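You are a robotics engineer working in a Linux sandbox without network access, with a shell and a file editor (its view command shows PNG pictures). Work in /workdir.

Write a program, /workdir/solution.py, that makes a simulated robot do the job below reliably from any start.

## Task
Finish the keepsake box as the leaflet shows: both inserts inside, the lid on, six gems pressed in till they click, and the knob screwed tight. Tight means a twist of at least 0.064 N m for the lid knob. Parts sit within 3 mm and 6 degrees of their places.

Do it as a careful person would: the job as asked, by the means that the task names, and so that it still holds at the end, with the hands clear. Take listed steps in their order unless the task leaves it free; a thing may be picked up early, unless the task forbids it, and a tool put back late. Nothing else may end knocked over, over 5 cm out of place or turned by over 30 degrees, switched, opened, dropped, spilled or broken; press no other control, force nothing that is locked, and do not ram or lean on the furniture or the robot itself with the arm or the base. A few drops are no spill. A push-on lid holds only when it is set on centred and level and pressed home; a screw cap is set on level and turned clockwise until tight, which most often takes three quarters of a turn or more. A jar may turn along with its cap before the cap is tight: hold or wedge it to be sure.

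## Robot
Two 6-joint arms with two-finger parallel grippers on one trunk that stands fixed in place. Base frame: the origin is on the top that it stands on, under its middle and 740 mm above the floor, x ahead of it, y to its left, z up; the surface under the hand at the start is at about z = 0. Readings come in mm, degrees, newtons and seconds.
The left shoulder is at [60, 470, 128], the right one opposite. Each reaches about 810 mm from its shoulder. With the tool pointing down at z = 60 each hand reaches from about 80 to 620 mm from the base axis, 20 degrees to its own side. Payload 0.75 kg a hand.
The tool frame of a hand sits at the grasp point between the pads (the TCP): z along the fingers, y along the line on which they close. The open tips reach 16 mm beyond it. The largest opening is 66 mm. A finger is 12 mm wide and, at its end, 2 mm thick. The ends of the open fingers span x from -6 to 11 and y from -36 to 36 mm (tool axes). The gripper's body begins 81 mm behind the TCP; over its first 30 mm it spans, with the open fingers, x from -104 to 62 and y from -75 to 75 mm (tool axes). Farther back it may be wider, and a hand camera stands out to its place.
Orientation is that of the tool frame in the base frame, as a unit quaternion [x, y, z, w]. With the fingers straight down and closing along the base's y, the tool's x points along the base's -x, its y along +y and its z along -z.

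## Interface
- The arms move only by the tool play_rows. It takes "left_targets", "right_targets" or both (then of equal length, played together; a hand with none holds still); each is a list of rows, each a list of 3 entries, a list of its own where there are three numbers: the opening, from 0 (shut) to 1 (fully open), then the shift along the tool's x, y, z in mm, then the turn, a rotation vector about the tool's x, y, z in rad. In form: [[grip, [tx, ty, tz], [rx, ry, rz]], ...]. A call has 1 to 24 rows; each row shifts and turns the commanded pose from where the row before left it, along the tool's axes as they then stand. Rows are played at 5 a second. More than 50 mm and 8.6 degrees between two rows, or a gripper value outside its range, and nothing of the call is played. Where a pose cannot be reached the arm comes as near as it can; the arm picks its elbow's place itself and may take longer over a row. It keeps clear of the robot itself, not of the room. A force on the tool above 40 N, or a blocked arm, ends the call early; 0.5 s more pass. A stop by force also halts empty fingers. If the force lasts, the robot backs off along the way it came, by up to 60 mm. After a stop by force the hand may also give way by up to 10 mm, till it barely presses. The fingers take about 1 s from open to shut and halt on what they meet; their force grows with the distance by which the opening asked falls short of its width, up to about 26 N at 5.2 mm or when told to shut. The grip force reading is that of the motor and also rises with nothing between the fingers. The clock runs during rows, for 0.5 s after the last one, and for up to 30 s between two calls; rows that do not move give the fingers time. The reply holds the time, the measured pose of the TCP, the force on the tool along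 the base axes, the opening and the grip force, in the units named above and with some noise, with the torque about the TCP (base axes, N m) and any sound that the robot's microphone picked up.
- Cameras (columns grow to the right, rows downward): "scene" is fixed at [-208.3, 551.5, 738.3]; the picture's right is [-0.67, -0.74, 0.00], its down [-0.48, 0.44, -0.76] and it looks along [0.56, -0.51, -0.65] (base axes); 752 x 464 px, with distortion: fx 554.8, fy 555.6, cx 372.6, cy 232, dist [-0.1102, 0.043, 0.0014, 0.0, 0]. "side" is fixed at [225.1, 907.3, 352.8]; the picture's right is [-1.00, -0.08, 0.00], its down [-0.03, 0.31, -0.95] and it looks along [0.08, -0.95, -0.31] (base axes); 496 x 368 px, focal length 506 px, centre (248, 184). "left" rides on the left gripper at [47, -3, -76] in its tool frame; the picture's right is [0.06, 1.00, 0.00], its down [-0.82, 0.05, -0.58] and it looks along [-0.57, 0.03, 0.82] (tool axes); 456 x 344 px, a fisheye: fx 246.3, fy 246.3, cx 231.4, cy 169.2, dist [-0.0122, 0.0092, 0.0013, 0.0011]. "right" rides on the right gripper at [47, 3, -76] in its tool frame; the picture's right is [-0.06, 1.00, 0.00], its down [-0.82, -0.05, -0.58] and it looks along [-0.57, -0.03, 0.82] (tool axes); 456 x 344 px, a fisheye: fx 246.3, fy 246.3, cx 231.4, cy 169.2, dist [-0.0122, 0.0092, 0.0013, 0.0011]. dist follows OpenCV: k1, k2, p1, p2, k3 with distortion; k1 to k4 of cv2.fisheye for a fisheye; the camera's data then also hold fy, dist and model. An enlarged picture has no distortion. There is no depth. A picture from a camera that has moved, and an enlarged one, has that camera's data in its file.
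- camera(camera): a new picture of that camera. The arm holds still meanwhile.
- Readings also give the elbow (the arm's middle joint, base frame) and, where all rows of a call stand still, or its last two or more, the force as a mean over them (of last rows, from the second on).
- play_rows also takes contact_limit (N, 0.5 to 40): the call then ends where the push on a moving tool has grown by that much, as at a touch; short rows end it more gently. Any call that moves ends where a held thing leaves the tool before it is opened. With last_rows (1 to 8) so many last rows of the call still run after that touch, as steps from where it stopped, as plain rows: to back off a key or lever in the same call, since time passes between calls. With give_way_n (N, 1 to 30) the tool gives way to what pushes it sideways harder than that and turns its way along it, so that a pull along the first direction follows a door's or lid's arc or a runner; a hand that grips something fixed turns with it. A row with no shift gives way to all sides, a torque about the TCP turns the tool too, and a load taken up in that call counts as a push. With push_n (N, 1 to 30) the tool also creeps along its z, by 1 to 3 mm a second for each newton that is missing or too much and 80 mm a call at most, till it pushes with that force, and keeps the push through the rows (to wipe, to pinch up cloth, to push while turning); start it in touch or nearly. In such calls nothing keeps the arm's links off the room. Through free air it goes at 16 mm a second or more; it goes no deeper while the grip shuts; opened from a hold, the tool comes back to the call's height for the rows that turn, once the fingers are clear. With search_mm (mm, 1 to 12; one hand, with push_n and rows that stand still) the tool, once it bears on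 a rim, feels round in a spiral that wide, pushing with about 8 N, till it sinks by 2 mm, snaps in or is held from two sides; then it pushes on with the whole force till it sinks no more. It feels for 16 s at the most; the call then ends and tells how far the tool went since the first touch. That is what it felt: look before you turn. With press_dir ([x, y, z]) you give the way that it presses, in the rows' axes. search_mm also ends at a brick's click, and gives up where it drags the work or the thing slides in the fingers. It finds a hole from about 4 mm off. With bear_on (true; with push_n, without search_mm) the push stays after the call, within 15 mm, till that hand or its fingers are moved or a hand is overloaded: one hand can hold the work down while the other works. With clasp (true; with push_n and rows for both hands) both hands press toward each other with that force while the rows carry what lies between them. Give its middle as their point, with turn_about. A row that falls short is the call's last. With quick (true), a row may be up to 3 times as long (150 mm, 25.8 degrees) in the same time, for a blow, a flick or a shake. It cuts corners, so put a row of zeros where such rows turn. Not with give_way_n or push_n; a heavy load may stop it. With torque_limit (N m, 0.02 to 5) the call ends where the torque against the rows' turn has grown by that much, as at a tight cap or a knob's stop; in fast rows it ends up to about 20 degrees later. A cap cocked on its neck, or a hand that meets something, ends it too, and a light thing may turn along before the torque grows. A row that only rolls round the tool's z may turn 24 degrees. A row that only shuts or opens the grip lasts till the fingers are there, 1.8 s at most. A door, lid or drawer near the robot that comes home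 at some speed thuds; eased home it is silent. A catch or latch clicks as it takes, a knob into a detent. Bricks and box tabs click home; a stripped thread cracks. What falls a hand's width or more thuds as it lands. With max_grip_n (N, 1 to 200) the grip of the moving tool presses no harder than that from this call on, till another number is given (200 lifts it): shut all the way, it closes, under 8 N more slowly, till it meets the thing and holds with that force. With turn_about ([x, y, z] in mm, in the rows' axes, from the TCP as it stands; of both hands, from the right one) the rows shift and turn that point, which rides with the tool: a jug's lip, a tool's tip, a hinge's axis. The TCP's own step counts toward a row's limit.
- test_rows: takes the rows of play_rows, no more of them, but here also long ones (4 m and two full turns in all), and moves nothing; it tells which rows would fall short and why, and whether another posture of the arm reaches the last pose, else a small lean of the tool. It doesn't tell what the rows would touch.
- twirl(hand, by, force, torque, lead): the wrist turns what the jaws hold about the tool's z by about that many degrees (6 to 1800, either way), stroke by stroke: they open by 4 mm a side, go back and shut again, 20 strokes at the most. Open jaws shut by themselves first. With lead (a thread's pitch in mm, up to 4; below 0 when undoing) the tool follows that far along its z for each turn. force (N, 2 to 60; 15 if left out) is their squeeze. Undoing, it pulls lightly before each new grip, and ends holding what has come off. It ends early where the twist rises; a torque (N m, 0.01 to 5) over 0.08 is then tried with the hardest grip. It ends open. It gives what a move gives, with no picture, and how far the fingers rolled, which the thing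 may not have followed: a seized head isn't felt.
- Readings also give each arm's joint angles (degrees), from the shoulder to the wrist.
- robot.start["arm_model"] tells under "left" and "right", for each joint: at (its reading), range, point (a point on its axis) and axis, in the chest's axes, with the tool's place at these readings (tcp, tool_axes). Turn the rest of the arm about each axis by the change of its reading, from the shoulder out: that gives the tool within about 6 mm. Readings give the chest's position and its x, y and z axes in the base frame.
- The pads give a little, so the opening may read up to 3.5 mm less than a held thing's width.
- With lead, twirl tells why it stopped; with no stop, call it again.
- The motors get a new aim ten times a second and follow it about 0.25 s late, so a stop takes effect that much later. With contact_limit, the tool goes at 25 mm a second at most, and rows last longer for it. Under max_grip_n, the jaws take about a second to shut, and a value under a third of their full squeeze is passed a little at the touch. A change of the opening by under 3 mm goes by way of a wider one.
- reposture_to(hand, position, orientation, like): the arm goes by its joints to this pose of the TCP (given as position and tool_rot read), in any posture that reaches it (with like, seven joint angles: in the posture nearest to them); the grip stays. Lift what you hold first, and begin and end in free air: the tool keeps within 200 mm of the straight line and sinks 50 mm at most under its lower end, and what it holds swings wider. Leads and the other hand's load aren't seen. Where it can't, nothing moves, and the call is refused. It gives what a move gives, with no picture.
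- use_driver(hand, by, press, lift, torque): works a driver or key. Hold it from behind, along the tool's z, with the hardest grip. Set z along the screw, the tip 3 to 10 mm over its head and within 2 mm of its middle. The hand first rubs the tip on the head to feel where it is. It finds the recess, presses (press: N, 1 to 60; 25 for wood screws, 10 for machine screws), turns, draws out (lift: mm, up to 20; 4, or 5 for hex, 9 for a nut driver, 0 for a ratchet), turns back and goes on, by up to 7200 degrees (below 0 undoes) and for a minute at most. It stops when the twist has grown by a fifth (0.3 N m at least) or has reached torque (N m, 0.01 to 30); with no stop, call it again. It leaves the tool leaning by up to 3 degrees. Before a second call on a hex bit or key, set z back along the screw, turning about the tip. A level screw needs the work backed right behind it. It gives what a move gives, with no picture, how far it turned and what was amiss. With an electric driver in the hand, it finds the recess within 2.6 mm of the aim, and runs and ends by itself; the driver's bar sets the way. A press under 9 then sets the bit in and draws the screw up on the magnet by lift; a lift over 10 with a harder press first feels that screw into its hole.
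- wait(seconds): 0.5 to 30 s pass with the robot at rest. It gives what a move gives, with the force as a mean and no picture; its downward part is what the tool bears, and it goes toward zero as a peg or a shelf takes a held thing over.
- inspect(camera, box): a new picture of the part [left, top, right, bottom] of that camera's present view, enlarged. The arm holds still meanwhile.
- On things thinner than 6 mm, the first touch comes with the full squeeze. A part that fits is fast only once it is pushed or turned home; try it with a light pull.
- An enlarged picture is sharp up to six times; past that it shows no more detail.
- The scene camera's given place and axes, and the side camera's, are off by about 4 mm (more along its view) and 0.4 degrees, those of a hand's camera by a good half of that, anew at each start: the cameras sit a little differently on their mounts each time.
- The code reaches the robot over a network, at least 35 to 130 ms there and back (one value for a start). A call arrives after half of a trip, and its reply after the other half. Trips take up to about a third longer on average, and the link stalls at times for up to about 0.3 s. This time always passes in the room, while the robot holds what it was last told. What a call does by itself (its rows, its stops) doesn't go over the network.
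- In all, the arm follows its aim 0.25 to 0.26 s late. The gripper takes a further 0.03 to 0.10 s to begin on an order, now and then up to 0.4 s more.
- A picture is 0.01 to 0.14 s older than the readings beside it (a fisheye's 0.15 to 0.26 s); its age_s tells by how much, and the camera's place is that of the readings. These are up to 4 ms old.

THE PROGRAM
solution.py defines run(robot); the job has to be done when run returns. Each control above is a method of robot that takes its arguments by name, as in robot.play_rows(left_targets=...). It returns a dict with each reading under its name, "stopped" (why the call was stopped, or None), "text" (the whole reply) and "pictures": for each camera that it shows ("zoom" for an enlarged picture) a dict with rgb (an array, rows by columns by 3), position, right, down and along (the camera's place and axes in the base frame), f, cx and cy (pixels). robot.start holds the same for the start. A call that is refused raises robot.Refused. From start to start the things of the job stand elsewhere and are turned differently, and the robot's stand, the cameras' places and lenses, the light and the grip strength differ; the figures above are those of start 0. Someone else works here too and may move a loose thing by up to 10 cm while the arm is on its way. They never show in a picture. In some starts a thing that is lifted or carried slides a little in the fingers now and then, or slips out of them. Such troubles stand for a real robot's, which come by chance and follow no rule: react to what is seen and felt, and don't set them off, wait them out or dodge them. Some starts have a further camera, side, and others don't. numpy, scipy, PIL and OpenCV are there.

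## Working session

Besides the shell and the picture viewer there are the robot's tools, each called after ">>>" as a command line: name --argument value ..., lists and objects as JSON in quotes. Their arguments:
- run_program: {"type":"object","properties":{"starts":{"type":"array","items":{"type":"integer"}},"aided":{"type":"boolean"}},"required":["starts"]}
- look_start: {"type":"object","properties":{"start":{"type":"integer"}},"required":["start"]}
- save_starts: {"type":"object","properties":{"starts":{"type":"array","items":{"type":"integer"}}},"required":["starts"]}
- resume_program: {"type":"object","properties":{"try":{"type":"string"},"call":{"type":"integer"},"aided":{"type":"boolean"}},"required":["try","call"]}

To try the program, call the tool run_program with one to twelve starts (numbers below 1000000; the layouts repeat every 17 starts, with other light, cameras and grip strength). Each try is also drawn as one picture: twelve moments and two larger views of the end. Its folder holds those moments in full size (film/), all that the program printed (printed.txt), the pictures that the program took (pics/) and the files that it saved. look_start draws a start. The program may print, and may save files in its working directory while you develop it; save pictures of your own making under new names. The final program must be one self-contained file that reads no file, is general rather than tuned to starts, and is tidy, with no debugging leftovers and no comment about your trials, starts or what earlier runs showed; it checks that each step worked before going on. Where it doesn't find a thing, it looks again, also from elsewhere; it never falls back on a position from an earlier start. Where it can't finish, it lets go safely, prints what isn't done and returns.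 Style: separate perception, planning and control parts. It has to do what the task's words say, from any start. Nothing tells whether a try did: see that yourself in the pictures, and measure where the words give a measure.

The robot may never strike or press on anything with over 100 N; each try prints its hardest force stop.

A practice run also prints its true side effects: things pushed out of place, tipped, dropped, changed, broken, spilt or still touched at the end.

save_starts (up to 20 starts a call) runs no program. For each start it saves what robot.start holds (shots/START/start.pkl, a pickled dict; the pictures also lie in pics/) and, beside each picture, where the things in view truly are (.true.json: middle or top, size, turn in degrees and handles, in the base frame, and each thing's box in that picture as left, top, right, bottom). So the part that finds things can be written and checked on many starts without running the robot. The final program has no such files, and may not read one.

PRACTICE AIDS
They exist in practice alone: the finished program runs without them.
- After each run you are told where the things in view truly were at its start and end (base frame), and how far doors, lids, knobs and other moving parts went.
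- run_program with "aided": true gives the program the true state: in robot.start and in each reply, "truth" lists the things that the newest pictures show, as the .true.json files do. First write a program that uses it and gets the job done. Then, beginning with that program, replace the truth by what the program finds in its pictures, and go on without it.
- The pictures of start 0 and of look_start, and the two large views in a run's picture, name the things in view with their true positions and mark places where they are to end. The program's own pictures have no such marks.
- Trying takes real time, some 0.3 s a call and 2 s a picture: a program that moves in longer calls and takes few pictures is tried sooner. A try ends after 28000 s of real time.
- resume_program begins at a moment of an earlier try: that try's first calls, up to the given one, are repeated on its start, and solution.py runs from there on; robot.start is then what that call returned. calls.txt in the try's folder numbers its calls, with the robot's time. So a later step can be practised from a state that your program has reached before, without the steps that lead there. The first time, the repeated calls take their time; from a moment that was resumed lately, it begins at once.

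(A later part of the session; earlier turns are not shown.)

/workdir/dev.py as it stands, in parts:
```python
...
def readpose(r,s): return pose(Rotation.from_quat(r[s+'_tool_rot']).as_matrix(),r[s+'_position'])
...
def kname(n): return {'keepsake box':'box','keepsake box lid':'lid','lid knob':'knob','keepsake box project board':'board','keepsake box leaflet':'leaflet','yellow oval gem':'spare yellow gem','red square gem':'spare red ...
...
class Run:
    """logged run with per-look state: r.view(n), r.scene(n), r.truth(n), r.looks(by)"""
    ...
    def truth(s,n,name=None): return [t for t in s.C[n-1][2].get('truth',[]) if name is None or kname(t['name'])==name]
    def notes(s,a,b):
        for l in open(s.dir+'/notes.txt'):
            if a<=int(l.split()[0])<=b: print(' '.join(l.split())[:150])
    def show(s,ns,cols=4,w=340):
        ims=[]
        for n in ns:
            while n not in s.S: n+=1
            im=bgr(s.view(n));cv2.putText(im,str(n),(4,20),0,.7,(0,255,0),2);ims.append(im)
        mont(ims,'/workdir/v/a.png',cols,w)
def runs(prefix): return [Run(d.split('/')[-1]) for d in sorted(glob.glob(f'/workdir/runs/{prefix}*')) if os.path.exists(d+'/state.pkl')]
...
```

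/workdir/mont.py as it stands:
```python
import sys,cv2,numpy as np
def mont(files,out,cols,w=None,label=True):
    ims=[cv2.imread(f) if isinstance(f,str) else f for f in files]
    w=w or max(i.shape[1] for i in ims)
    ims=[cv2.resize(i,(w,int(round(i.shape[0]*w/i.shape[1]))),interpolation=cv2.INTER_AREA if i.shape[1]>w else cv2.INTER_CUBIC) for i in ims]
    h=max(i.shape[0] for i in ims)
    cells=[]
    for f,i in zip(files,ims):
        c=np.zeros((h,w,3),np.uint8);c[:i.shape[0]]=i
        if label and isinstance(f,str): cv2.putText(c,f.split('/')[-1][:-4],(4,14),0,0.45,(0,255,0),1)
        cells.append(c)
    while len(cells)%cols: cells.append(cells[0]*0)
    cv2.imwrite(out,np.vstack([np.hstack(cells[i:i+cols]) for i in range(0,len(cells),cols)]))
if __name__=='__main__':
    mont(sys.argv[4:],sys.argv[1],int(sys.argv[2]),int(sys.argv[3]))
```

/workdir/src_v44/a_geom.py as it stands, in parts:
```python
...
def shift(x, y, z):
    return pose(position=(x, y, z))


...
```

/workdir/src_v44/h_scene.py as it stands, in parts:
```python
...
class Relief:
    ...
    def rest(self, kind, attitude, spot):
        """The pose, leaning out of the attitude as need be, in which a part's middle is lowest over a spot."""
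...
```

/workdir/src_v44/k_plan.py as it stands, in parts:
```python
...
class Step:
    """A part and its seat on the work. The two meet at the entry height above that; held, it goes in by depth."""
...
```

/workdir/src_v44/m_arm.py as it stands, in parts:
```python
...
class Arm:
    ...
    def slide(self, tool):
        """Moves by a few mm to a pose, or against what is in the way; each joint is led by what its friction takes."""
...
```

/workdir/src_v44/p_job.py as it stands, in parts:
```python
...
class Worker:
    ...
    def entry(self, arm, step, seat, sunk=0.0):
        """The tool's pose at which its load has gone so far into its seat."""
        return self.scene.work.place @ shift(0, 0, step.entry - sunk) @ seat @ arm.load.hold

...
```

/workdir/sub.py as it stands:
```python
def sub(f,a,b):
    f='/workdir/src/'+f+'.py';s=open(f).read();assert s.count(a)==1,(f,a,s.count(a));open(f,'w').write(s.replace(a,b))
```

```bash
cd /workdir && export OMP_NUM_THREADS=1 && cat > t130.py <<'E'
from dev import *
r=Run('043_start194')
for n in sorted(r.S):
    if 40<n<122:
        e=r.S[n];print(n,e['by'],e['side'],'est box',e['work'][1][:3,3],[(kname(t['name']),t['centre'],t.get('turn',t.get('turn_deg'))) for t in r.truth(n) if kname(t['name']) in('box','earring insert')])
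print(r.truth(93)[0])
for n in range(92,116):
    nm,kw,rep=r.C[n-1]
    print(n,nm,np.array(rep['right_position']),np.array(rep['right_wrist_force']),rep['right_grip_width'],rep.get('heard'),rep['stopped'])
E
python3 t130.py
```

```text
42 pick left est box [322.42  81.55  10.66] [('earring insert', [188.0, -282.0, 18.0], None), ('box', [320.0, 87.0, 28.0], None)]
48 see_work left est box [322.42  81.55  10.66] [('earring insert', [188.0, -282.0, 18.0], None), ('box', [320.0, 87.0, 28.0], None)]
65 sits left est box [322.69  81.36   8.  ] [('earring insert', [188.0, -282.0, 18.0], None), ('box', [320.0, 91.0, 28.0], None)]
68 sits left est box [322.69  81.36   8.  ] [('earring insert', [188.0, -282.0, 18.0], None), ('box', [320.0, 91.0, 28.0], None)]
72 examine right est box [321.28  85.5    8.81] [('earring insert', [188.0, -282.0, 18.0], None), ('box', [320.0, 91.0, 28.0], None)]
75 see_box right est box [321.28  85.5    8.  ] [('earring insert', [188.0, -282.0, 18.0], None), ('box', [320.0, 91.0, 28.0], None)]
78 pick right est box [320.71  89.41   9.36] [('earring insert', [188.0, -282.0, 18.0], None), ('box', [320.0, 91.0, 28.0], None)]
80 pick right est box [320.71  89.41   9.36] [('earring insert', [188.0, -282.0, 18.0], None), ('box', [320.0, 91.0, 28.0], None)]
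88 pick right est box [320.71  89.41   9.36] [('earring insert', [184.0, -286.0, 56.0], None), ('box', [320.0, 91.0, 28.0], None)]
93 see_work right est box [320.71  89.41   9.36] [('earring insert', [321.0, 44.0, 73.0], None), ('box', [320.0, 91.0, 28.0], None)]
119 sits left est box [320.55  89.58   8.  ] [('earring insert', [315.0, 29.0, 47.0], None), ('box', [315.0, 79.0, 28.0], None)]
121 sits left est box [320.55  89.58   8.  ] [('earring insert', [315.0, 29.0, 47.0], None), ('box', [315.0, 79.0, 28.0], None)]
{'name': 'ring insert', 'centre': [319.0, 141.0, 26.0], 'size': [96.0, 46.0, 24.0], 'yaw': -90.0, 'tilt': 0, 'foot_top_z': [14.0, 38.0]}
92 play_rows [320.1  40.6  90.1] [-2.  -5.9 -4.1] 44.6 None NoneTraceback (most recent call last):
  File "/workdir/t130.py", line 9, in <module>
    print(n,nm,np.array(rep['right_position']),np.array(rep['right_wrist_force']),rep['right_grip_width'],rep.get('heard'),rep['stopped'])
                        ~~~^^^^^^^^^^^^^^^^^^
KeyError: 'right_position'
```

```bash
cd /workdir && export OMP_NUM_THREADS=1 && cat > t130.py <<'E'
from dev import *
r=Run('043_start194')
for n in range(92,119):
    nm,kw,rep=r.C[n-1]
    if 'right_position' in rep: print(n,nm,[k for k in kw if 'targets' in k],np.array(rep['right_position']),np.array(rep['right_wrist_force']),rep['right_grip_width'],rep.get('heard'),rep['stopped'])
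print([ (t['name'],t['centre'],t['yaw'],t['tilt']) for n in (93,119) for t in r.truth(n) if kname(t['name']) in('box','earring insert')])
r.show([88,93,119,121],4,400)
E
rm -f v/a.png; python3 t130.py
```

```text
92 play_rows ['right_targets'] [320.1  40.6  90.1] [-2.  -5.9 -4.1] 44.6 None None
94 play_rows ['right_targets'] [318.6  45.2  96.2] [ 4.7  9.8 -1.1] 44.6 None None
95 play_rows ['right_targets'] [319.   37.6  88. ] [ 2.9  4.4 -1.8] 44.6 None None
96 play_rows ['right_targets'] [320.1  39.3  93.9] [-2.6 -4.9 -3.5] 44.6 None None
97 play_rows ['right_targets'] [320.3  39.8  93.6] [ 2.5  4.3 -1.2] 44.6 None None
98 play_rows ['right_targets'] [318.1  40.1  91. ] [-2.6 -5.2 -3.3] 44.6 None None
99 play_rows ['right_targets'] [319.9  40.9  90.6] [-0.2 -1.  -3.3] 44.6 None None
100 play_rows ['right_targets'] [319.7  40.9  85.2] [-2.9 -4.5  0.8] 44.6 None None
101 play_rows ['right_targets'] [318.6  38.7  75.6] [-2.7 -6.1  1. ] 44.6 None None
102 play_rows ['right_targets'] [319.   39.3  67.9] [-0.1 -2.3  2.8] 44.6 None None
103 play_rows ['right_targets'] [317.3  33.8  72.1] [ 7.4 17.3 -0.6] 44.6 None None
104 play_rows ['right_targets'] [317.3  33.5  72.2] [ 8.1 18.1 -1.5] 44.6 None None
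105 play_rows ['right_targets'] [317.1  31.9  72. ] [ 0.9  2.5 -1.8] 44.6 None None
106 play_rows ['right_targets'] [317.6  31.9  72.3] [-4.9 -5.7 -3.4] 44.6 None None
107 play_rows ['right_targets'] [319.3  31.6  71.7] [-1.7 -2.   3.5] 44.6 None None
108 play_rows ['right_targets'] [319.1  31.2  63.9] [-5.  -7.9  4.3] 44.6 None None
109 play_rows ['right_targets'] [319.3  31.6  63.9] [-3.9 -4.6  5.3] 44.6 None None
110 play_rows ['right_targets'] [319.6  31.7  63.9] [ -7.1 -11.7   4.6] 44.6 None None
111 play_rows ['right_targets'] [319.8  31.8  63.8] [-5.1 -9.   7.9] 44.6 None None
112 play_rows ['right_targets'] [320.   32.3  63.6] [-2.3 -2.7 10. ] 44.6 None None
113 play_rows ['right_targets'] [324.3  31.9  62.6] [-2.2 -4.2  7.1] 57.6 None None
114 play_rows ['right_targets'] [323.8  31.   62.6] [ 4.9  6.5 -1.9] 58.0 None None
115 play_rows ['right_targets'] [322.1  27.2  86.5] [ 2.7  3.7 -4.5] 58.0 None None
116 play_rows ['right_targets'] [ 266.9 -261.2  189.5] [4.2 6.5 3. ] 58.0 None None
117 play_rows ['right_targets'] [ 235.6 -405.9  220.3] [4.1 4.7 4.4] 58.0 None None
118 play_rows ['left_targets'] [ 235.2 -406.2  219.8] [2.9 4.  2.4] 58.0 None None
[('earring insert', [321.0, 44.0, 73.0], 90.0, 2), ('keepsake box', [320.0, 91.0, 28.0], -90.0, 0), ('earring insert', [315.0, 29.0, 47.0], 90.0, 11), ('keepsake box', [315.0, 79.0, 28.0], -90.0, 0)]
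```

View /workdir/v/a.png

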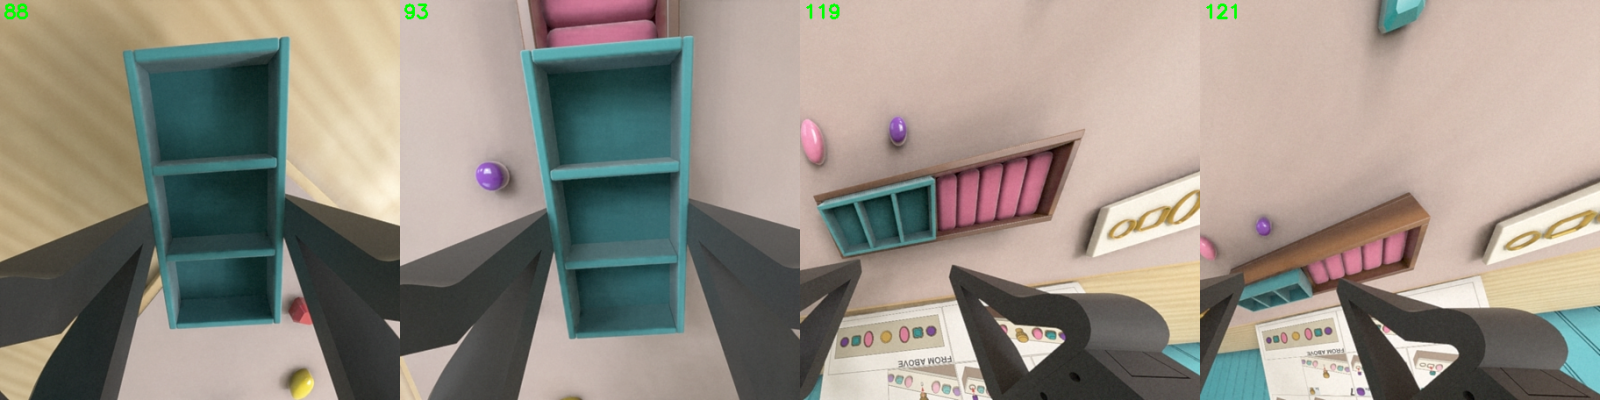

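```bash
cd /workdir && export OMP_NUM_THREADS=1 && sed -n 38,75p src/k_plan.py; awk '$1>145 && $1<175' runs/043_start194/notes.txt | grep -v found | cut -c1-150 | head -24; cat > t131.py <<'E'
from dev import *
for pre in sys.argv[1:]:
  for r in runs(pre):
    L=[l.split() for l in open(r.dir+'/notes.txt')]
    for i,w in enumerate(L):
        if w[1]=='PLAN' and w[4]=='insert' and w[8]=='True':
            side=w[5];rest=[]
            for x in L[i+1:]:
                if x[1] in('PLAN','SETBACK'): break
                rest.append(x)
                if x[1]=='SEATED?': break
            g=lambda k:[x for x in rest if x[1]==k]
            dn=[x for x in g('down')]
            if not g('slid') or not dn: continue
            n=int(dn[-1][0]);v=lambda x:np.array([float(t.strip('[]')) for t in x[2:] if t.strip('[]')])
            P=lambda k:np.array(r.C[k-1][2][side+'_position'])
            R=readpose(r.C[n-1][2],side)[:3,:3]
            op=R.T@(P(n+1)-P(n));ne=int(g('entry')[0][0])
            b0=[t for k in range(ne,0,-1) for t in r.truth(k,'box')][:1];b1=[t for k in range(n,n+14) for t in r.truth(k,'box')][:1]
            mv=np.array(b1[0]['centre'])-b0[0]['centre'] if b0 and b1 else np.zeros(3)
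            se=g('SEATED?')
            print(r.name[:3],r.name[9:],w[3][:4],side[0],w[6],w[7],'sunk %.1f'%v(g('sunk')[0])[2],'slidz %.1f'%v(g('slid')[-1])[2],'down %.1f'%v(dn[-1])[2],'calls',n-int(g('slid')[-1][0]),'F %.0f'%r.C[n-1][2][side+'_wrist_force'][2],'open %.1f'%op[1],'box',mv[:2].astype(int),se[0][5] if se else '-')
E
python3 t131.py 043 041 040 039 038 035 034 | awk '{print}' > o1.txt; wc -l o1.txt; cat o1.txt | head -120
```

```text
BLADE, BODY = hand_points()


def blades(tool, openings):
    return apply(tool, np.vstack([(BLADE + [0, gap / 2, 0]) * [1, side, 1] for gap in openings for side in (-1, 1)]))


def clearance(points, screens):
    """How far the points stay from the nearest of these solids, roughly, up to 50 mm."""
    least = 50.0
    for solid, place in screens:
        local = apply(inverse(place), points)
        near = (local > solid.vertices.min(axis=0) - abs(least)) & (local < solid.vertices.max(axis=0) + abs(least))
        if near.all(axis=1).any():
            least = min(least, (local[near.all(axis=1)] @ solid.planes[:, :3].T + solid.planes[:, 3]).max(axis=1).min())
    return least


def hand_room(tool, openings, screens):
    """Clearance of the hand, at each of these openings, from the solids, and of its body from the board."""
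    body = apply(tool, BODY)
    return min(clearance(blades(tool, openings), screens), clearance(body, screens) - 5, body[:, 2].min() - BOARD_TOP - 3)


def strain(arm, tool):
    """How awkward a pose is for an arm, or None if it can't work there."""
    model = arm.model
    q, span = model.solve(tool), np.linalg.norm(model.wrist(tool))
    if q is None or span > LONGEST_SPAN or model.room(q) < 8 or abs(q[3]) > 100 or q[4] < 20:
        return None
    if span < 300 and np.linalg.norm(apply(tool, BODY) - model.shoulder, axis=1).min() < SHOULDER_ROOM:
        return None
    if any(np.abs(q - barred).max() < 8 for barred in arm.barred):
        return None
    elbow = max(60 - q[2], 3 * (48 - q[2]), 2 * (q[2] - 140), 0)
    return elbow / 10 + max(25 - model.room(q), 0) / 10 + max(30 - q[4], 0) / 5 + abs(q[5]) / 400
150 tie [0.5  0.51] [-0.44  4.28  2.88] [-1.71  5.28  0.77]
150 seated earring insert [0.36] 0.5
150 SEATED? the earring insert False [315.0, 29.0, 47.0] 11 90.00
154 examine earring insert left [0.62] [0.27]
154 lies [315.59  23.17  65.27] 0.27 89.62
154 PLAN the earring insert left 180 0 False 14.76 [412.21  64.57   8.  ] 0.00
156 fit earring insert 0.53 0.45 278 [ 4.18 -0.31 -1.8  -0.28  0.02 -0.06]
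157 poised 1 0.38 [-0.08 -0.14 -0.24]
158 fit earring insert 0.42 0.26 558 [ 0.15 -0.48 -0.94  0.14  0.1   0.1 ]
158 poised 0 1.05 [-0.13 -0.19 -0.33]
161 lowered [-1.72  2.32 -2.16  0.39  0.2  -0.37]
162 gripped 0.00 46.00
163 SETBACK the earring insert the fingers missed the earring insert
21 o1.txt
043 151 ring l 180 0 sunk -1.0 slidz 0.2 down 0.2 calls 3 F 3 open 0.6 box [-1  2] True
043 151 earr r 0 -12 sunk -3.4 slidz -2.0 down 0.9 calls 6 F 3 open 0.9 box [-1 -3] True
043 188 ring l 180 0 sunk -1.6 slidz 0.6 down 0.7 calls 2 F 2 open -1.6 box [-1  6] True
043 188 earr r 180 -12 sunk -1.4 slidz 0.5 down 0.1 calls 4 F 2 open 0.1 box [ 0 -5] True
043 194 ring l 0 24 sunk -1.8 slidz -1.5 down 2.6 calls 6 F 11 open 2.9 box [0 3] True
043 194 earr r 0 12 sunk -2.0 slidz 2.0 down 1.8 calls 6 F 10 open 4.2 box [-1 -5] False
043 203 ring l 180 0 sunk -1.4 slidz 0.8 down 1.3 calls 6 F 10 open -2.4 box [0 2] True
043 203 earr r 0 -12 sunk -2.0 slidz 0.3 down -1.0 calls 4 F -0 open -0.0 box [ 0 -6] True
043 303 ring l 180 0 sunk -1.5 slidz -0.4 down 1.3 calls 6 F 7 open -0.4 box [0 2] True
043 303 earr r 0 -12 sunk -4.4 slidz -0.9 down -0.4 calls 4 F 5 open 0.5 box [-1 -4] True
043 330 ring l 0 24 sunk -1.8 slidz 0.4 down 2.6 calls 5 F 12 open -0.1 box [0 5] True
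043 330 earr r 0 12 sunk -2.2 slidz 0.7 down 3.1 calls 6 F 9 open 1.3 box [ 1 -4] True
043 344 ring l 180 0 sunk -1.3 slidz -1.0 down 1.1 calls 6 F 6 open 2.8 box [0 1] True
043 344 earr r 180 0 sunk -3.0 slidz 0.3 down 1.0 calls 6 F 5 open 1.2 box [-1 -2] True
043 371 ring l 180 0 sunk -1.6 slidz -0.7 down 0.5 calls 3 F -0 open 0.2 box [0 4] True
043 371 earr r 0 -12 sunk -4.2 slidz 0.8 down -0.3 calls 3 F -1 open 0.0 box [ 0 -3] True
043 422 ring l 180 0 sunk -1.4 slidz 0.5 down 0.5 calls 3 F 0 open 0.1 box [-1  4] True
043 422 earr r 0 -12 sunk -4.5 slidz 0.7 down 1.8 calls 6 F 7 open 0.3 box [ 0 -5] True
043 426 ring l 180 0 sunk -0.7 slidz -1.0 down 1.8 calls 6 F 10 open -1.9 box [0 2] True
043 426 earr r 180 -24 sunk -1.5 slidz 1.1 down 2.2 calls 6 F 7 open -0.0 box [ 0 -5] True
041 403 ring l 180 0 sunk -1.4 slidz -0.6 down 0.8 calls 6 F 9 open -1.6 box [0 3] TrueTraceback (most recent call last):
  File "/workdir/t131.py", line 19, in <module>
    b0=[t for k in range(ne,0,-1) for t in r.truth(k,'box')][:1];b1=[t for k in range(n,n+14) for t in r.truth(k,'box')][:1]
                                                                                                       ~~~~~~~^^^^^^^^^
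  File "/workdir/dev.py", line 100, in truth
    def truth(s,n,name=None): return [t for t in s.C[n-1][2].get('truth',[]) if name is None or kname(t['name'])==name]
                                                 ~~~^^^^^
IndexError: list index out of range
```

```bash
cd /workdir && export OMP_NUM_THREADS=1 && cat > t130.py <<'E'
from dev import *
r=Run(sys.argv[1]);side=sys.argv[2]
for n in range(int(sys.argv[3]),int(sys.argv[4])):
    nm,kw,rep=r.C[n-1]
    if side+'_position' in rep: print(n,np.array(rep[side+'_position']),round(rep[side+'_wrist_force'][2]),rep[side+'_grip_width'],[(t['name'][-6:],t['centre'],t['yaw'],t['tilt']) for t in r.truth(n) if kname(t['name']) in('box',sys.argv[5]+' insert')])
E
python3 t130.py 043_start194 right 99 118 earring; grep -n "class Grasp" -A32 src/k_plan.py
```

```text
99 [319.9  40.9  90.6] -3 44.6 [('insert', [321.0, 44.0, 73.0], 90.0, 2), ('ke box', [320.0, 91.0, 28.0], -90.0, 0)]
100 [319.7  40.9  85.2] 1 44.6 [('insert', [321.0, 44.0, 68.0], 90.0, 2), ('ke box', [320.0, 91.0, 28.0], -90.0, 0)]
101 [318.6  38.7  75.6] 1 44.6 [('insert', [320.0, 42.0, 58.0], 90.0, 1), ('ke box', [320.0, 91.0, 28.0], -90.0, 0)]
102 [319.   39.3  67.9] 3 44.6 [('insert', [320.0, 42.0, 50.0], 90.0, 1), ('ke box', [320.0, 91.0, 28.0], -90.0, 0)]
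103 [317.3  33.8  72.1] -1 44.6 [('insert', [318.0, 37.0, 55.0], 90.0, 2), ('ke box', [319.0, 89.0, 28.0], -90.0, 0)]
104 [317.3  33.5  72.2] -2 44.6 [('insert', [318.0, 37.0, 55.0], 90.0, 2), ('ke box', [319.0, 89.0, 28.0], -90.0, 0)]
105 [317.1  31.9  72. ] -2 44.6 [('insert', [318.0, 35.0, 55.0], 91.0, 1), ('ke box', [318.0, 87.0, 28.0], -90.0, 0)]
106 [317.6  31.9  72.3] -3 44.6 [('insert', [319.0, 35.0, 55.0], 91.0, 1), ('ke box', [318.0, 87.0, 28.0], -90.0, 0)]
107 [319.3  31.6  71.7] 4 44.6 [('insert', [320.0, 35.0, 54.0], 91.0, 1), ('ke box', [319.0, 87.0, 28.0], -89.0, 0)]
108 [319.1  31.2  63.9] 4 44.6 [('insert', [320.0, 34.0, 47.0], 91.0, 1), ('ke box', [319.0, 86.0, 28.0], -89.0, 0)]
109 [319.3  31.6  63.9] 5 44.6 [('insert', [320.0, 34.0, 46.0], 91.0, 1), ('ke box', [319.0, 86.0, 28.0], -89.0, 0)]
110 [319.6  31.7  63.9] 5 44.6 [('insert', [320.0, 34.0, 46.0], 91.0, 1), ('ke box', [319.0, 86.0, 28.0], -89.0, 0)]
111 [319.8  31.8  63.8] 8 44.6 [('insert', [321.0, 35.0, 46.0], 91.0, 1), ('ke box', [319.0, 86.0, 28.0], -89.0, 0)]
112 [320.   32.3  63.6] 10 44.6 [('insert', [321.0, 35.0, 46.0], 91.0, 1), ('ke box', [319.0, 86.0, 28.0], -89.0, 0)]
113 [324.3  31.9  62.6] 7 57.6 [('insert', [319.0, 35.0, 45.0], 90.0, 1), ('ke box', [318.0, 86.0, 28.0], -90.0, 0)]
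114 [323.8  31.   62.6] -2 58.0 [('insert', [319.0, 34.0, 45.0], 90.0, 1), ('ke box', [317.0, 85.0, 28.0], -90.0, 0)]
115 [322.1  27.2  86.5] -4 58.0 [('insert', [315.0, 29.0, 47.0], 90.0, 11), ('ke box', [315.0, 79.0, 28.0], -90.0, 0)]
116 [ 266.9 -261.2  189.5] 3 58.0 [('insert', [315.0, 29.0, 47.0], 90.0, 11), ('ke box', [315.0, 79.0, 28.0], -90.0, 0)]
117 [ 235.6 -405.9  220.3] 4 58.0 [('insert', [315.0, 29.0, 47.0], 90.0, 11), ('ke box', [315.0, 79.0, 28.0], -90.0, 0)]
84:class Grasp:
85-    """A pose of the tool in a part's frame: turned about the part's axis, then leaning about the closing line."""
86-
87-    def __init__(self, kind, yaw, lean, gap=7.0, higher=0.0, along=0.0):
88-        self.yaw, self.lean = yaw, lean
89-        self.width = np.ptp(kind.shape.vertices @ turn("z", yaw)[:3, 1])
90-        self.opening = min(self.width + 2 * gap, FULL_OPENING)
91-        deeper = kind.beyond or np.interp(abs(lean), (0, 24, 40, 50), (0, -0.5, -0.5, 2))
92-        tips = shift(0, 0, TIPS[2, 3]) if kind.name == "knob" else TIPS
93-        self.hold = (shift(along, 0, kind.pinch + higher) @ turn("z", yaw) @ turn("y", 180 + lean)
94-                     @ shift(0, 0, deeper) @ inverse(tips))
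95-
96-    def room(self, tool, screens):
97-        """Clearance of the hand at the pose, and on its way down to it."""
98-        return min(hand_room(shift(0, 0, rise) @ tool, (self.width, self.opening), screens) for rise in (0, 20))
99-
100-
101-class Transfer:
102-    """One carry: an arm takes a part with a grasp and sets it at a place, which may be its seat."""
103-
104-    def __init__(self, cost, arm, grasp, place, final):
105-        self.cost, self.arm, self.grasp, self.place, self.final = cost, arm, grasp, place, final
106-
107-
108-def takes(arms, part, ways, scene, screens):
109-    """The grasps, given as (yaw, lean), with which a part can be picked up, as (cost, arm, grasp), cheapest first."""
110-    found, manners = [], [(7.0, 0.0, 0.0), (4.0, 0.0, 0.0), (4.0, 2.5, 0.0)]
111-    if not part.kind.small and scene.over_work(part.place):
112-        manners += [(4.0, 2.5, -34.0), (4.0, 2.5, 34.0)]
113-    if part.kind.small and part.points[:, 2].min() < BOARD_TOP / 2:
114-        screens = screens + scene.ground()[1:]
115-    for yaw, lean in ways:
116-        for gap, higher, along in manners:
```

```bash
cd /workdir && export OMP_NUM_THREADS=1; cat > t131.py <<'E'
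from dev import *
for pre in sys.argv[1:]:
  for r in runs(pre):
    L=[l.split() for l in open(r.dir+'/notes.txt')]
    for i,w in enumerate(L):
        if w[1]=='PLAN' and w[4]=='insert' and w[8]=='True':
          try:
            side=w[5];rest=[];nm=w[3]+' insert'
            for x in L[i+1:]:
                if x[1] in('PLAN','SETBACK'): break
                rest.append(x)
                if x[1]=='SEATED?': break
            g=lambda k:[x for x in rest if x[1]==k]
            dn=[x for x in g('down')]
            if not g('slid') or not dn: continue
            n=int(dn[-1][0]);v=lambda x:np.array([float(t.strip('[]')) for t in x[2:] if t.strip('[]')])
            P=lambda k:np.array(r.C[k-1][2][side+'_position'])
            R=readpose(r.C[n-1][2],side)[:3,:3]
            op=R.T@(P(n+1)-P(n));ns=int(g('slid')[-1][0]);nk=int(g('sunk')[0][0])
            T=lambda k:r.truth(k,nm)[0];B=lambda k:np.array(r.truth(k,'box')[0]['centre'])
            dep=lambda k:48-(T(k)['centre'][2]-T(k)['size'][2]/2)
            off=lambda k:abs(T(k)['centre'][1]-B(k)[1])-51
            se=g('SEATED?')
            print(r.name[:3],r.name[9:],w[3][:4],side[0],w[7],'dn %.1f'%v(dn[-1])[2],'c',n-ns,'F %.0f'%r.C[n-1][2][side+'_wrist_force'][2],'dep',*['%.0f'%dep(k) for k in(nk,ns,n,n+1,n+2,n+3)],'off %.0f %.0f'%(off(ns),off(n)),'tilt',T(n)['tilt'],'op %.1f'%op[1],'box',*(B(n+3)-B(n))[:2].astype(int),se[0][5][0] if se else '-')
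          except IndexError: pass
E
python3 t131.py 043 041 040 039 038 035 034 033 032 031 030 > o1.txt; wc -l o1.txt; cat o1.txt | head -130
```

```text
62 o1.txt
043 151 ring l 0 dn 0.2 c 3 F 3 dep 10 8 16 34 34 34 off 1 1 tilt 0 op 0.6 box 0 0 T
043 151 earr r -12 dn 0.9 c 6 F 3 dep 8 6 12 34 34 34 off 1 1 tilt 1 op 0.9 box 0 0 T
043 188 ring l 0 dn 0.7 c 2 F 2 dep 10 7 15 14 34 34 off 1 1 tilt 1 op -1.6 box 5 0 T
043 188 earr r -12 dn 0.1 c 4 F 2 dep 6 3 12 34 34 34 off 1 1 tilt 1 op 0.1 box 0 0 T
043 194 ring l 24 dn 2.6 c 6 F 11 dep 9 8 11 33 34 34 off 0 1 tilt 1 op 2.9 box 0 1 T
043 194 earr r 12 dn 1.8 c 6 F 10 dep 9 4 13 14 14 12 off 1 0 tilt 1 op 4.2 box -4 -7 F
043 203 ring l 0 dn 1.3 c 6 F 10 dep 10 8 15 15 15 34 off 1 1 tilt 1 op -2.4 box 5 0 T
043 203 earr r -12 dn -1.0 c 4 F -0 dep 7 4 14 34 34 34 off 1 0 tilt 1 op -0.0 box 0 0 T
043 303 ring l 0 dn 1.3 c 6 F 7 dep 11 9 15 34 34 34 off 1 1 tilt 1 op -0.4 box 0 0 T
043 303 earr r -12 dn -0.4 c 4 F 5 dep 9 5 13 34 34 34 off 1 1 tilt 1 op 0.5 box 0 0 T
043 330 ring l 24 dn 2.6 c 5 F 12 dep 10 7 12 32 34 34 off 1 1 tilt 1 op -0.1 box 0 0 T
043 330 earr r 12 dn 3.1 c 6 F 9 dep 10 6 12 31 34 34 off 2 1 tilt 1 op 1.3 box 0 0 T
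043 344 ring l 0 dn 1.1 c 6 F 6 dep 11 10 16 33 34 34 off 0 1 tilt 1 op 2.8 box 0 0 T
043 344 earr r 0 dn 1.0 c 6 F 5 dep 8 5 12 33 34 34 off 1 1 tilt 2 op 1.2 box 1 0 T
043 371 ring l 0 dn 0.5 c 3 F -0 dep 11 10 16 34 34 34 off 1 1 tilt 1 op 0.2 box 0 0 T
043 371 earr r -12 dn -0.3 c 3 F -1 dep 9 3 13 34 34 34 off 1 1 tilt 1 op 0.0 box 0 0 T
043 422 ring l 0 dn 0.5 c 3 F 0 dep 10 8 15 33 34 34 off 1 1 tilt 1 op 0.1 box 0 0 T
043 422 earr r -12 dn 1.8 c 6 F 7 dep 9 3 11 34 34 34 off 1 1 tilt 2 op 0.3 box 0 0 T
043 426 ring l 0 dn 1.8 c 6 F 10 dep 10 10 15 14 14 34 off 1 1 tilt 1 op -1.9 box 5 0 T
043 426 earr r -24 dn 2.2 c 6 F 7 dep 6 3 10 33 34 34 off 1 0 tilt 1 op -0.0 box 0 0 T
041 403 ring l 0 dn 0.8 c 6 F 9 dep 10 9 15 14 34 34 off 1 1 tilt 1 op -1.6 box 5 -1 T
041 403 earr l 0 dn 2.9 c 5 F 12 dep 8 4 11 32 34 34 off 1 1 tilt 1 op 2.2 box 0 0 T
041 409 ring l 0 dn 2.3 c 5 F 14 dep 11 9 15 15 14 34 off 1 1 tilt 2 op -1.6 box 5 1 T
041 409 earr r -12 dn 2.1 c 6 F 10 dep 8 4 11 33 34 34 off 1 0 tilt 0 op 0.4 box 0 0 T
041 413 ring l 0 dn 0.9 c 6 F 7 dep 11 8 15 15 16 34 off 1 1 tilt 1 op -1.8 box 4 1 T
041 413 earr r 0 dn 1.9 c 6 F 10 dep 8 5 12 34 34 34 off 1 1 tilt 1 op 0.7 box 0 0 T
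039 413 earr r 0 dn 1.8 c 6 F 9 dep 7 5 12 34 34 34 off 1 1 tilt 1 op 1.0 box 0 0 T
038 413 ring l 0 dn 0.5 c 4 F 7 dep 10 9 12 15 16 16 off -37 -35 tilt 10 op -1.0 box 0 0 F
038 413 ring l 0 dn 1.9 c 6 F 6 dep 11 9 15 33 34 34 off 1 1 tilt 1 op 0.2 box 0 0 T
038 413 earr r 0 dn -1.1 c 3 F 1 dep 7 7 15 34 34 34 off 1 1 tilt 1 op 0.1 box 0 0 T
038 416 ring l 0 dn 2.4 c 4 F 11 dep 11 8 15 32 34 34 off 1 1 tilt 1 op -0.9 box 0 0 T
038 416 earr l 0 dn 0.1 c 2 F 0 dep 8 3 13 14 34 34 off 1 0 tilt 1 op 2.2 box 4 -2 T
035 238 ring l 0 dn 2.9 c 5 F 11 dep 11 8 13 33 34 34 off 1 1 tilt 1 op 2.9 box 0 0 T
035 238 earr r 0 dn 0.4 c 4 F -0 dep 6 5 12 34 34 34 off 1 1 tilt 2 op 0.7 box 0 0 T
035 242 ring l 0 dn 2.6 c 6 F 11 dep 11 10 14 14 15 34 off 1 0 tilt 1 op -1.8 box 4 1 T
035 242 earr r 0 dn 1.7 c 6 F 6 dep 9 6 12 33 34 34 off 1 1 tilt 2 op 1.2 box 0 0 T
035 303 ring l 0 dn 0.4 c 4 F 3 dep 10 7 16 15 34 34 off 1 1 tilt 1 op -3.7 box 5 0 T
035 303 earr r -12 dn 0.2 c 4 F 2 dep 9 3 12 34 34 34 off 1 0 tilt 1 op 1.0 box 0 0 T
035 307 ring l 0 dn 3.2 c 4 F 12 dep 11 8 13 31 34 34 off 1 1 tilt 1 op 1.5 box 0 0 T
035 307 earr r -12 dn 1.5 c 6 F 4 dep 11 6 11 33 34 34 off 0 -1 tilt 3 op 0.6 box 0 1 T
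035 322 ring l 0 dn 1.9 c 6 F 14 dep 11 8 15 16 16 34 off 1 1 tilt 1 op -2.5 box 4 0 T
035 322 earr r -12 dn 1.7 c 6 F 6 dep 7 4 11 33 34 34 off 2 0 tilt 0 op 0.8 box 0 0 T
035 330 ring l 24 dn 2.6 c 6 F 14 dep 10 8 13 13 13 34 off 1 1 tilt 1 op -4.3 box 6 3 T
035 330 earr r 12 dn 2.8 c 6 F 11 dep 9 5 12 33 34 34 off 1 0 tilt 1 op -1.3 box 0 -1 T
035 339 ring l 0 dn 3.3 c 4 F 12 dep 10 8 13 33 34 34 off 1 1 tilt 1 op 3.1 box -1 1 T
035 339 earr r -12 dn 1.0 c 6 F 6 dep 9 5 12 33 34 34 off 1 0 tilt 1 op 0.9 box 0 0 T
035 344 ring l 0 dn 0.4 c 4 F 3 dep 13 11 18 34 34 34 off 1 0 tilt 5 op 1.1 box 0 0 T
035 344 earr r 0 dn 0.4 c 4 F 1 dep 7 5 13 34 34 34 off 1 1 tilt 1 op 0.5 box 0 0 T
035 356 ring l 0 dn 1.5 c 6 F 13 dep 10 8 15 15 34 34 off 1 1 tilt 1 op -2.8 box 5 0 T
035 356 earr r -12 dn 1.7 c 6 F 6 dep 6 3 11 33 34 34 off 1 0 tilt 1 op 0.4 box 1 0 T
035 360 ring l 0 dn 1.2 c 6 F 6 dep 11 7 15 34 34 34 off 1 1 tilt 1 op -1.0 box 0 0 F
035 360 earr r 0 dn 1.1 c 6 F 4 dep 9 3 13 33 34 34 off 1 1 tilt 1 op -2.7 box 0 0 T
035 366 ring l 0 dn 1.7 c 6 F 6 dep 10 9 15 34 34 34 off 1 0 tilt 1 op 3.7 box 0 0 T
035 366 earr r 0 dn 0.6 c 4 F 5 dep 7 4 13 34 34 34 off 1 1 tilt 1 op -0.1 box 1 0 T
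035 371 ring l 0 dn -0.0 c 3 F 3 dep 10 8 16 34 34 34 off 1 1 tilt 0 op 1.4 box 0 0 T
035 371 earr r -12 dn 2.5 c 6 F 11 dep 6 3 10 34 34 34 off 0 0 tilt 2 op 0.8 box -2 0 T
030 238 ring l 0 dn 3.0 c 5 F 12 dep 11 7 14 34 34 34 off 1 1 tilt 1 op -0.4 box 0 0 T
030 238 earr r 0 dn -0.6 c 4 F 2 dep 6 3 14 15 15 34 off 1 1 tilt 1 op 2.7 box 3 -1 T
030 242 ring l 0 dn 3.1 c 5 F 12 dep 10 6 13 14 15 34 off 1 1 tilt 1 op -2.8 box 5 3 T
030 242 earr r -12 dn 0.6 c 3 F 2 dep 7 4 12 34 34 34 off 1 1 tilt 1 op 0.2 box 0 0 T
030 243 ring l 0 dn 0.6 c 3 F -1 dep 10 7 15 34 34 34 off 1 1 tilt 1 op -0.6 box 0 0 T
030 243 earr r 0 dn 0.5 c 3 F 2 dep 7 4 13 13 34 34 off 1 1 tilt 2 op 2.2 box 3 0 T
```

```bash
cd /workdir && cat mk.sh; cat rec.py | cut -c1-200; sed -n 6,27p src/k_plan.py; grep -n "def plan_unwedging" -A32 src/k_plan.py; grep -n "\.entry\|\.depth" src/*.py | cut -c1-150
```

```text
#!/bin/bash
# mk.sh [extra.py] : development build with the recorder
cd /workdir; cat src/[a-y]_*.py $1 rec.py > solution.py; python3 -m py_compile solution.py


import pickle
NOTES = []
def note(*a):
    NOTES.append((len(CALLS), ' '.join(np.array2string(x, precision=2, suppress_small=True) if isinstance(x, np.ndarray) else (f'{x:.2f}' if isinstance(x, float) else str(x)) for x in a)))
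CALLS = []
def d6(a,b):
    d=difference(a,b);d[3:]=np.degrees(d[3:]);return d
class Recorder:
    def __init__(s, robot):
        s._r = robot; s.start = robot.start; s.Refused = robot.Refused
    def __getattr__(s, name):
        def call(**kw):
            try: r = getattr(s._r, name)(**kw)
            except s._r.Refused as e:
                CALLS.append((name, kw, 'REFUSED ' + str(e))); raise
            c = dict(r); c['pictures'] = {k: {**p, 'rgb': cv2.imencode('.png', p['rgb'])[1]} for k, p in r.get('pictures', {}).items()} if name in ('camera', 'inspect') else {}
            CALLS.append((name, kw, c)); return r
        return call
_run = run
def run(robot):
    try: _run(Recorder(robot))
    finally:
        pickle.dump((robot.start, CALLS), open('log.pkl', 'wb'))
        pickle.dump(STATE, open('state.pkl', 'wb'))
        open('notes.txt', 'w').write(''.join(f'{n} {t}\n' for n, t in NOTES))
STATE, WORKERS = {}, []
_look, _init = Arm.look, Worker.__init__
def init2(s, r): _init(s, r); WORKERS.append(s)
def look2(s, *a, **k):
    import sys
    v = _look(s, *a, **k); sc = WORKERS[-1].scene
    STATE[len(CALLS)] = dict(side=s.side,q=s.q.copy(),width=s.width,offsets=s.model.offsets.copy(),mount=s.model.mount.copy(),by=sys._getframe(1).f_code.co_name,
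          work=sc.work and (sc.work.kind.name,sc.work.place.copy()),board=sc.board and sc.board.place.copy(),leaflet=sc.leaflet and sc.leaflet.place.copy(),fitted=[x.label for x in sc.fitted],
          loose=[(t.kind.name,t.place.copy()) for t in sc.loose],load=s.load and (s.load.part.kind.name,s.load.hold.copy()))
    return v
Arm.look, Worker.__init__ = look2, init2
_seated = Scene.seated
def seated2(s, step, views, *a):
    v = _seated(s, step, views, *a)
    T = [t for t in CALLS[-1][2].get('truth', []) if t['name'].endswith(step.kind.name)]
    if T:
        seat = s.work.place @ step.seat
        t = min(T, key=lambda t: np.linalg.norm(np.array(t['centre'])[:2] - seat[:2, 3]))
        note('SEATED?', step.label, v, t['centre'], t['tilt'], t['yaw'])
    return v
Scene.seated = seated2

FULL_OPENING, RELEASE_GAP = 66.0, 12.0
LONGEST_SPAN, EASY_REACH, SHOULDER_ROOM, LANE = 599.0, 560.0, 112.0, 290.0
LEANS = (0, 12, -12, 24, -24)
FINGERTIPS_DOWN = turn("y", 180) @ inverse(TIPS)


class Step:
    """A part and its seat on the work. The two meet at the entry height above that; held, it goes in by depth."""

    def __init__(self, label, name, seat, entry, depth):
        self.label, self.kind, self.seat, self.entry, self.depth = label, KINDS[name], seat, entry, depth
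        self.gem = name.endswith("gem")


STEPS = [Step("the ring insert", "ring insert", shift(-51, 0, 5), 35.0, 13.0),
         Step("the earring insert", "earring insert", shift(51, 0, 5), 35.0, 14.0),
         Step("the lid", "lid", LID_SEAT, LID_PLUG, LID_PLUG),
         *[Step(f"the {side} {cut} gem", f"{cut} gem", shift(end * at, 0, LID_TOP) @ turn("z", 90), *[BEZEL_HEIGHT] * 2)
           for cut, at in BEZEL_AT.items() for side, end in (("left", -1), ("right", 1))],
         Step("the knob", "knob", shift(0, 0, LID_TOP), 9.0, 6.0)]

250:def plan_unwedging(arms, part, scene):
251-    """An arm, the pose of its shut fingertips on the high end of an insert in the box, and a short way downhill."""
252-    if not part.kind.name.endswith("insert"):
253-        raise Setback(f"no hand can take the {part.kind.name} where it lies")
254-    spot = apply(part.place, (np.copysign(30, part.place[2, 0]), 0, min(top for _, top in part.shape.tops)))
255-    slope = part.place[:3, 2] * (1, 1, 0)
256-    arm, touch = plan_touch(arms, shift(*spot), FINGERTIPS_DOWN, [scene.leaflet.screen] + scene.rims())
257-    return arm, touch, 5 * slope / max(np.linalg.norm(slope), 0.1)
258-
259-
260-def vantages(arms, thing, screens, lean, away, height, headings=range(0, 360, 15)):
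261-    """Poses of an open hand that look at a thing from so far away and so high, as (cost, arm, tool), best first."""
262-    found = []
263-    for arm in arms:
264-        for heading in headings:
265-            attitude = turn("z", heading) @ turn("y", 180 + lean)
266-            eye = thing.middle + apply(turn("z", heading), (-away, 0, height))
267-            tool = shift(*(eye - apply(attitude, arm.model.mount[:3, 3]))) @ attitude
268-            cost = strain(arm, tool)
269-            room = hand_room(tool, (FULL_OPENING,), screens) if cost is not None else 0
270-            if room > 8:
271-                for solid, place in screens:
272-                    sight = apply(inverse(place), eye), apply(inverse(place), thing.points + 2 * UP)
273-                    cost += 10 * solid.crossed(*sight).mean() + 2 * solid.crossed(*sight, 3, beyond=True).mean()
274-                cost += max(25 - room, 0) / 8 + np.abs(arm.model.solve(tool) - arm.q).sum() / 300 + 3 * arm.parked
275-                found.append((cost, arm, tool))
276-    return sorted(found, key=lambda vantage: vantage[0])
277-
278-
279-def top_vantage(arms, thing, screens, failures=0):
280-    """A pose for a look from above: the best, and after failures another. Far things are seen at more of a slant."""
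281-    height = 125 + thing.kind.size[0] / 2
282-    for lean, away in ((0, 0.3), (-15, 0.6), (-30, 1.0)):
src/h_scene.py:138:                  if kind.small and place[2, 3] > seat[2, 3] + step.entry / 4 and tilt_of(place) < 30]
src/k_plan.py:17:        self.label, self.kind, self.seat, self.entry, self.depth = label, KINDS[name], seat, entry, depth
src/p_job.py:208:        return self.scene.work.place @ shift(0, 0, step.entry - sunk) @ seat @ arm.load.hold
src/p_job.py:239:            self.go(arm, above(arm, self.entry(arm, step, seat), 20))
src/p_job.py:242:            self.go(arm, above(arm, self.entry(arm, step, seat), 30))
src/p_job.py:244:        arm.poise(self.entry(arm, step, seat), 16, 1.5)
src/p_job.py:246:        arm.poise(self.entry(arm, step, seat), 16, 0.7)
src/p_job.py:247:        arm.lower(self.entry(arm, step, seat))
src/p_job.py:248:        note("entry", d6(arm.tool, self.entry(arm, step, seat)))
src/p_job.py:266:            home = self.entry(arm, step, seat, step.depth)
src/p_job.py:282:        self.sink(arm, self.entry(arm, step, inward, 6))
src/p_job.py:283:        arm.slide(self.entry(arm, step, outward, 5.5))
src/p_job.py:284:        arm.lower(self.entry(arm, step, outward, step.depth), free=True)
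src/p_job.py:285:        note("down", d6(arm.tool, self.entry(arm, step, outward, step.depth)))
```

```bash
cd /workdir && export OMP_NUM_THREADS=1 && python3 - <<'E'
from sub import sub
sub('k_plan','''STEPS = [Step("the ring insert", "ring insert", shift(-51, 0, 5), 35.0, 13.0),
         Step("the earring insert", "earring insert", shift(51, 0, 5), 35.0, 14.0),''',
'''# An insert is let go while the fingertips are still well above the box's rim: lower down, they get wedged beside it.
# The ring insert hangs about 3 mm lower than its soft outline tells.
STEPS = [Step("the ring insert", "ring insert", shift(-51, 0, 5), 38.0, 10.5),
         Step("the earring insert", "earring insert", shift(51, 0, 5), 34.5, 10.5),''')
sub('p_job','arm.slide(self.entry(arm, step, outward, 5.5))','arm.slide(self.entry(arm, step, outward, 6))')
E
printf '\nSTEPS[:] = STEPS[:2]\n' > x_inserts.py; ./mk.sh x_inserts.py
```

```text
(no output)
```

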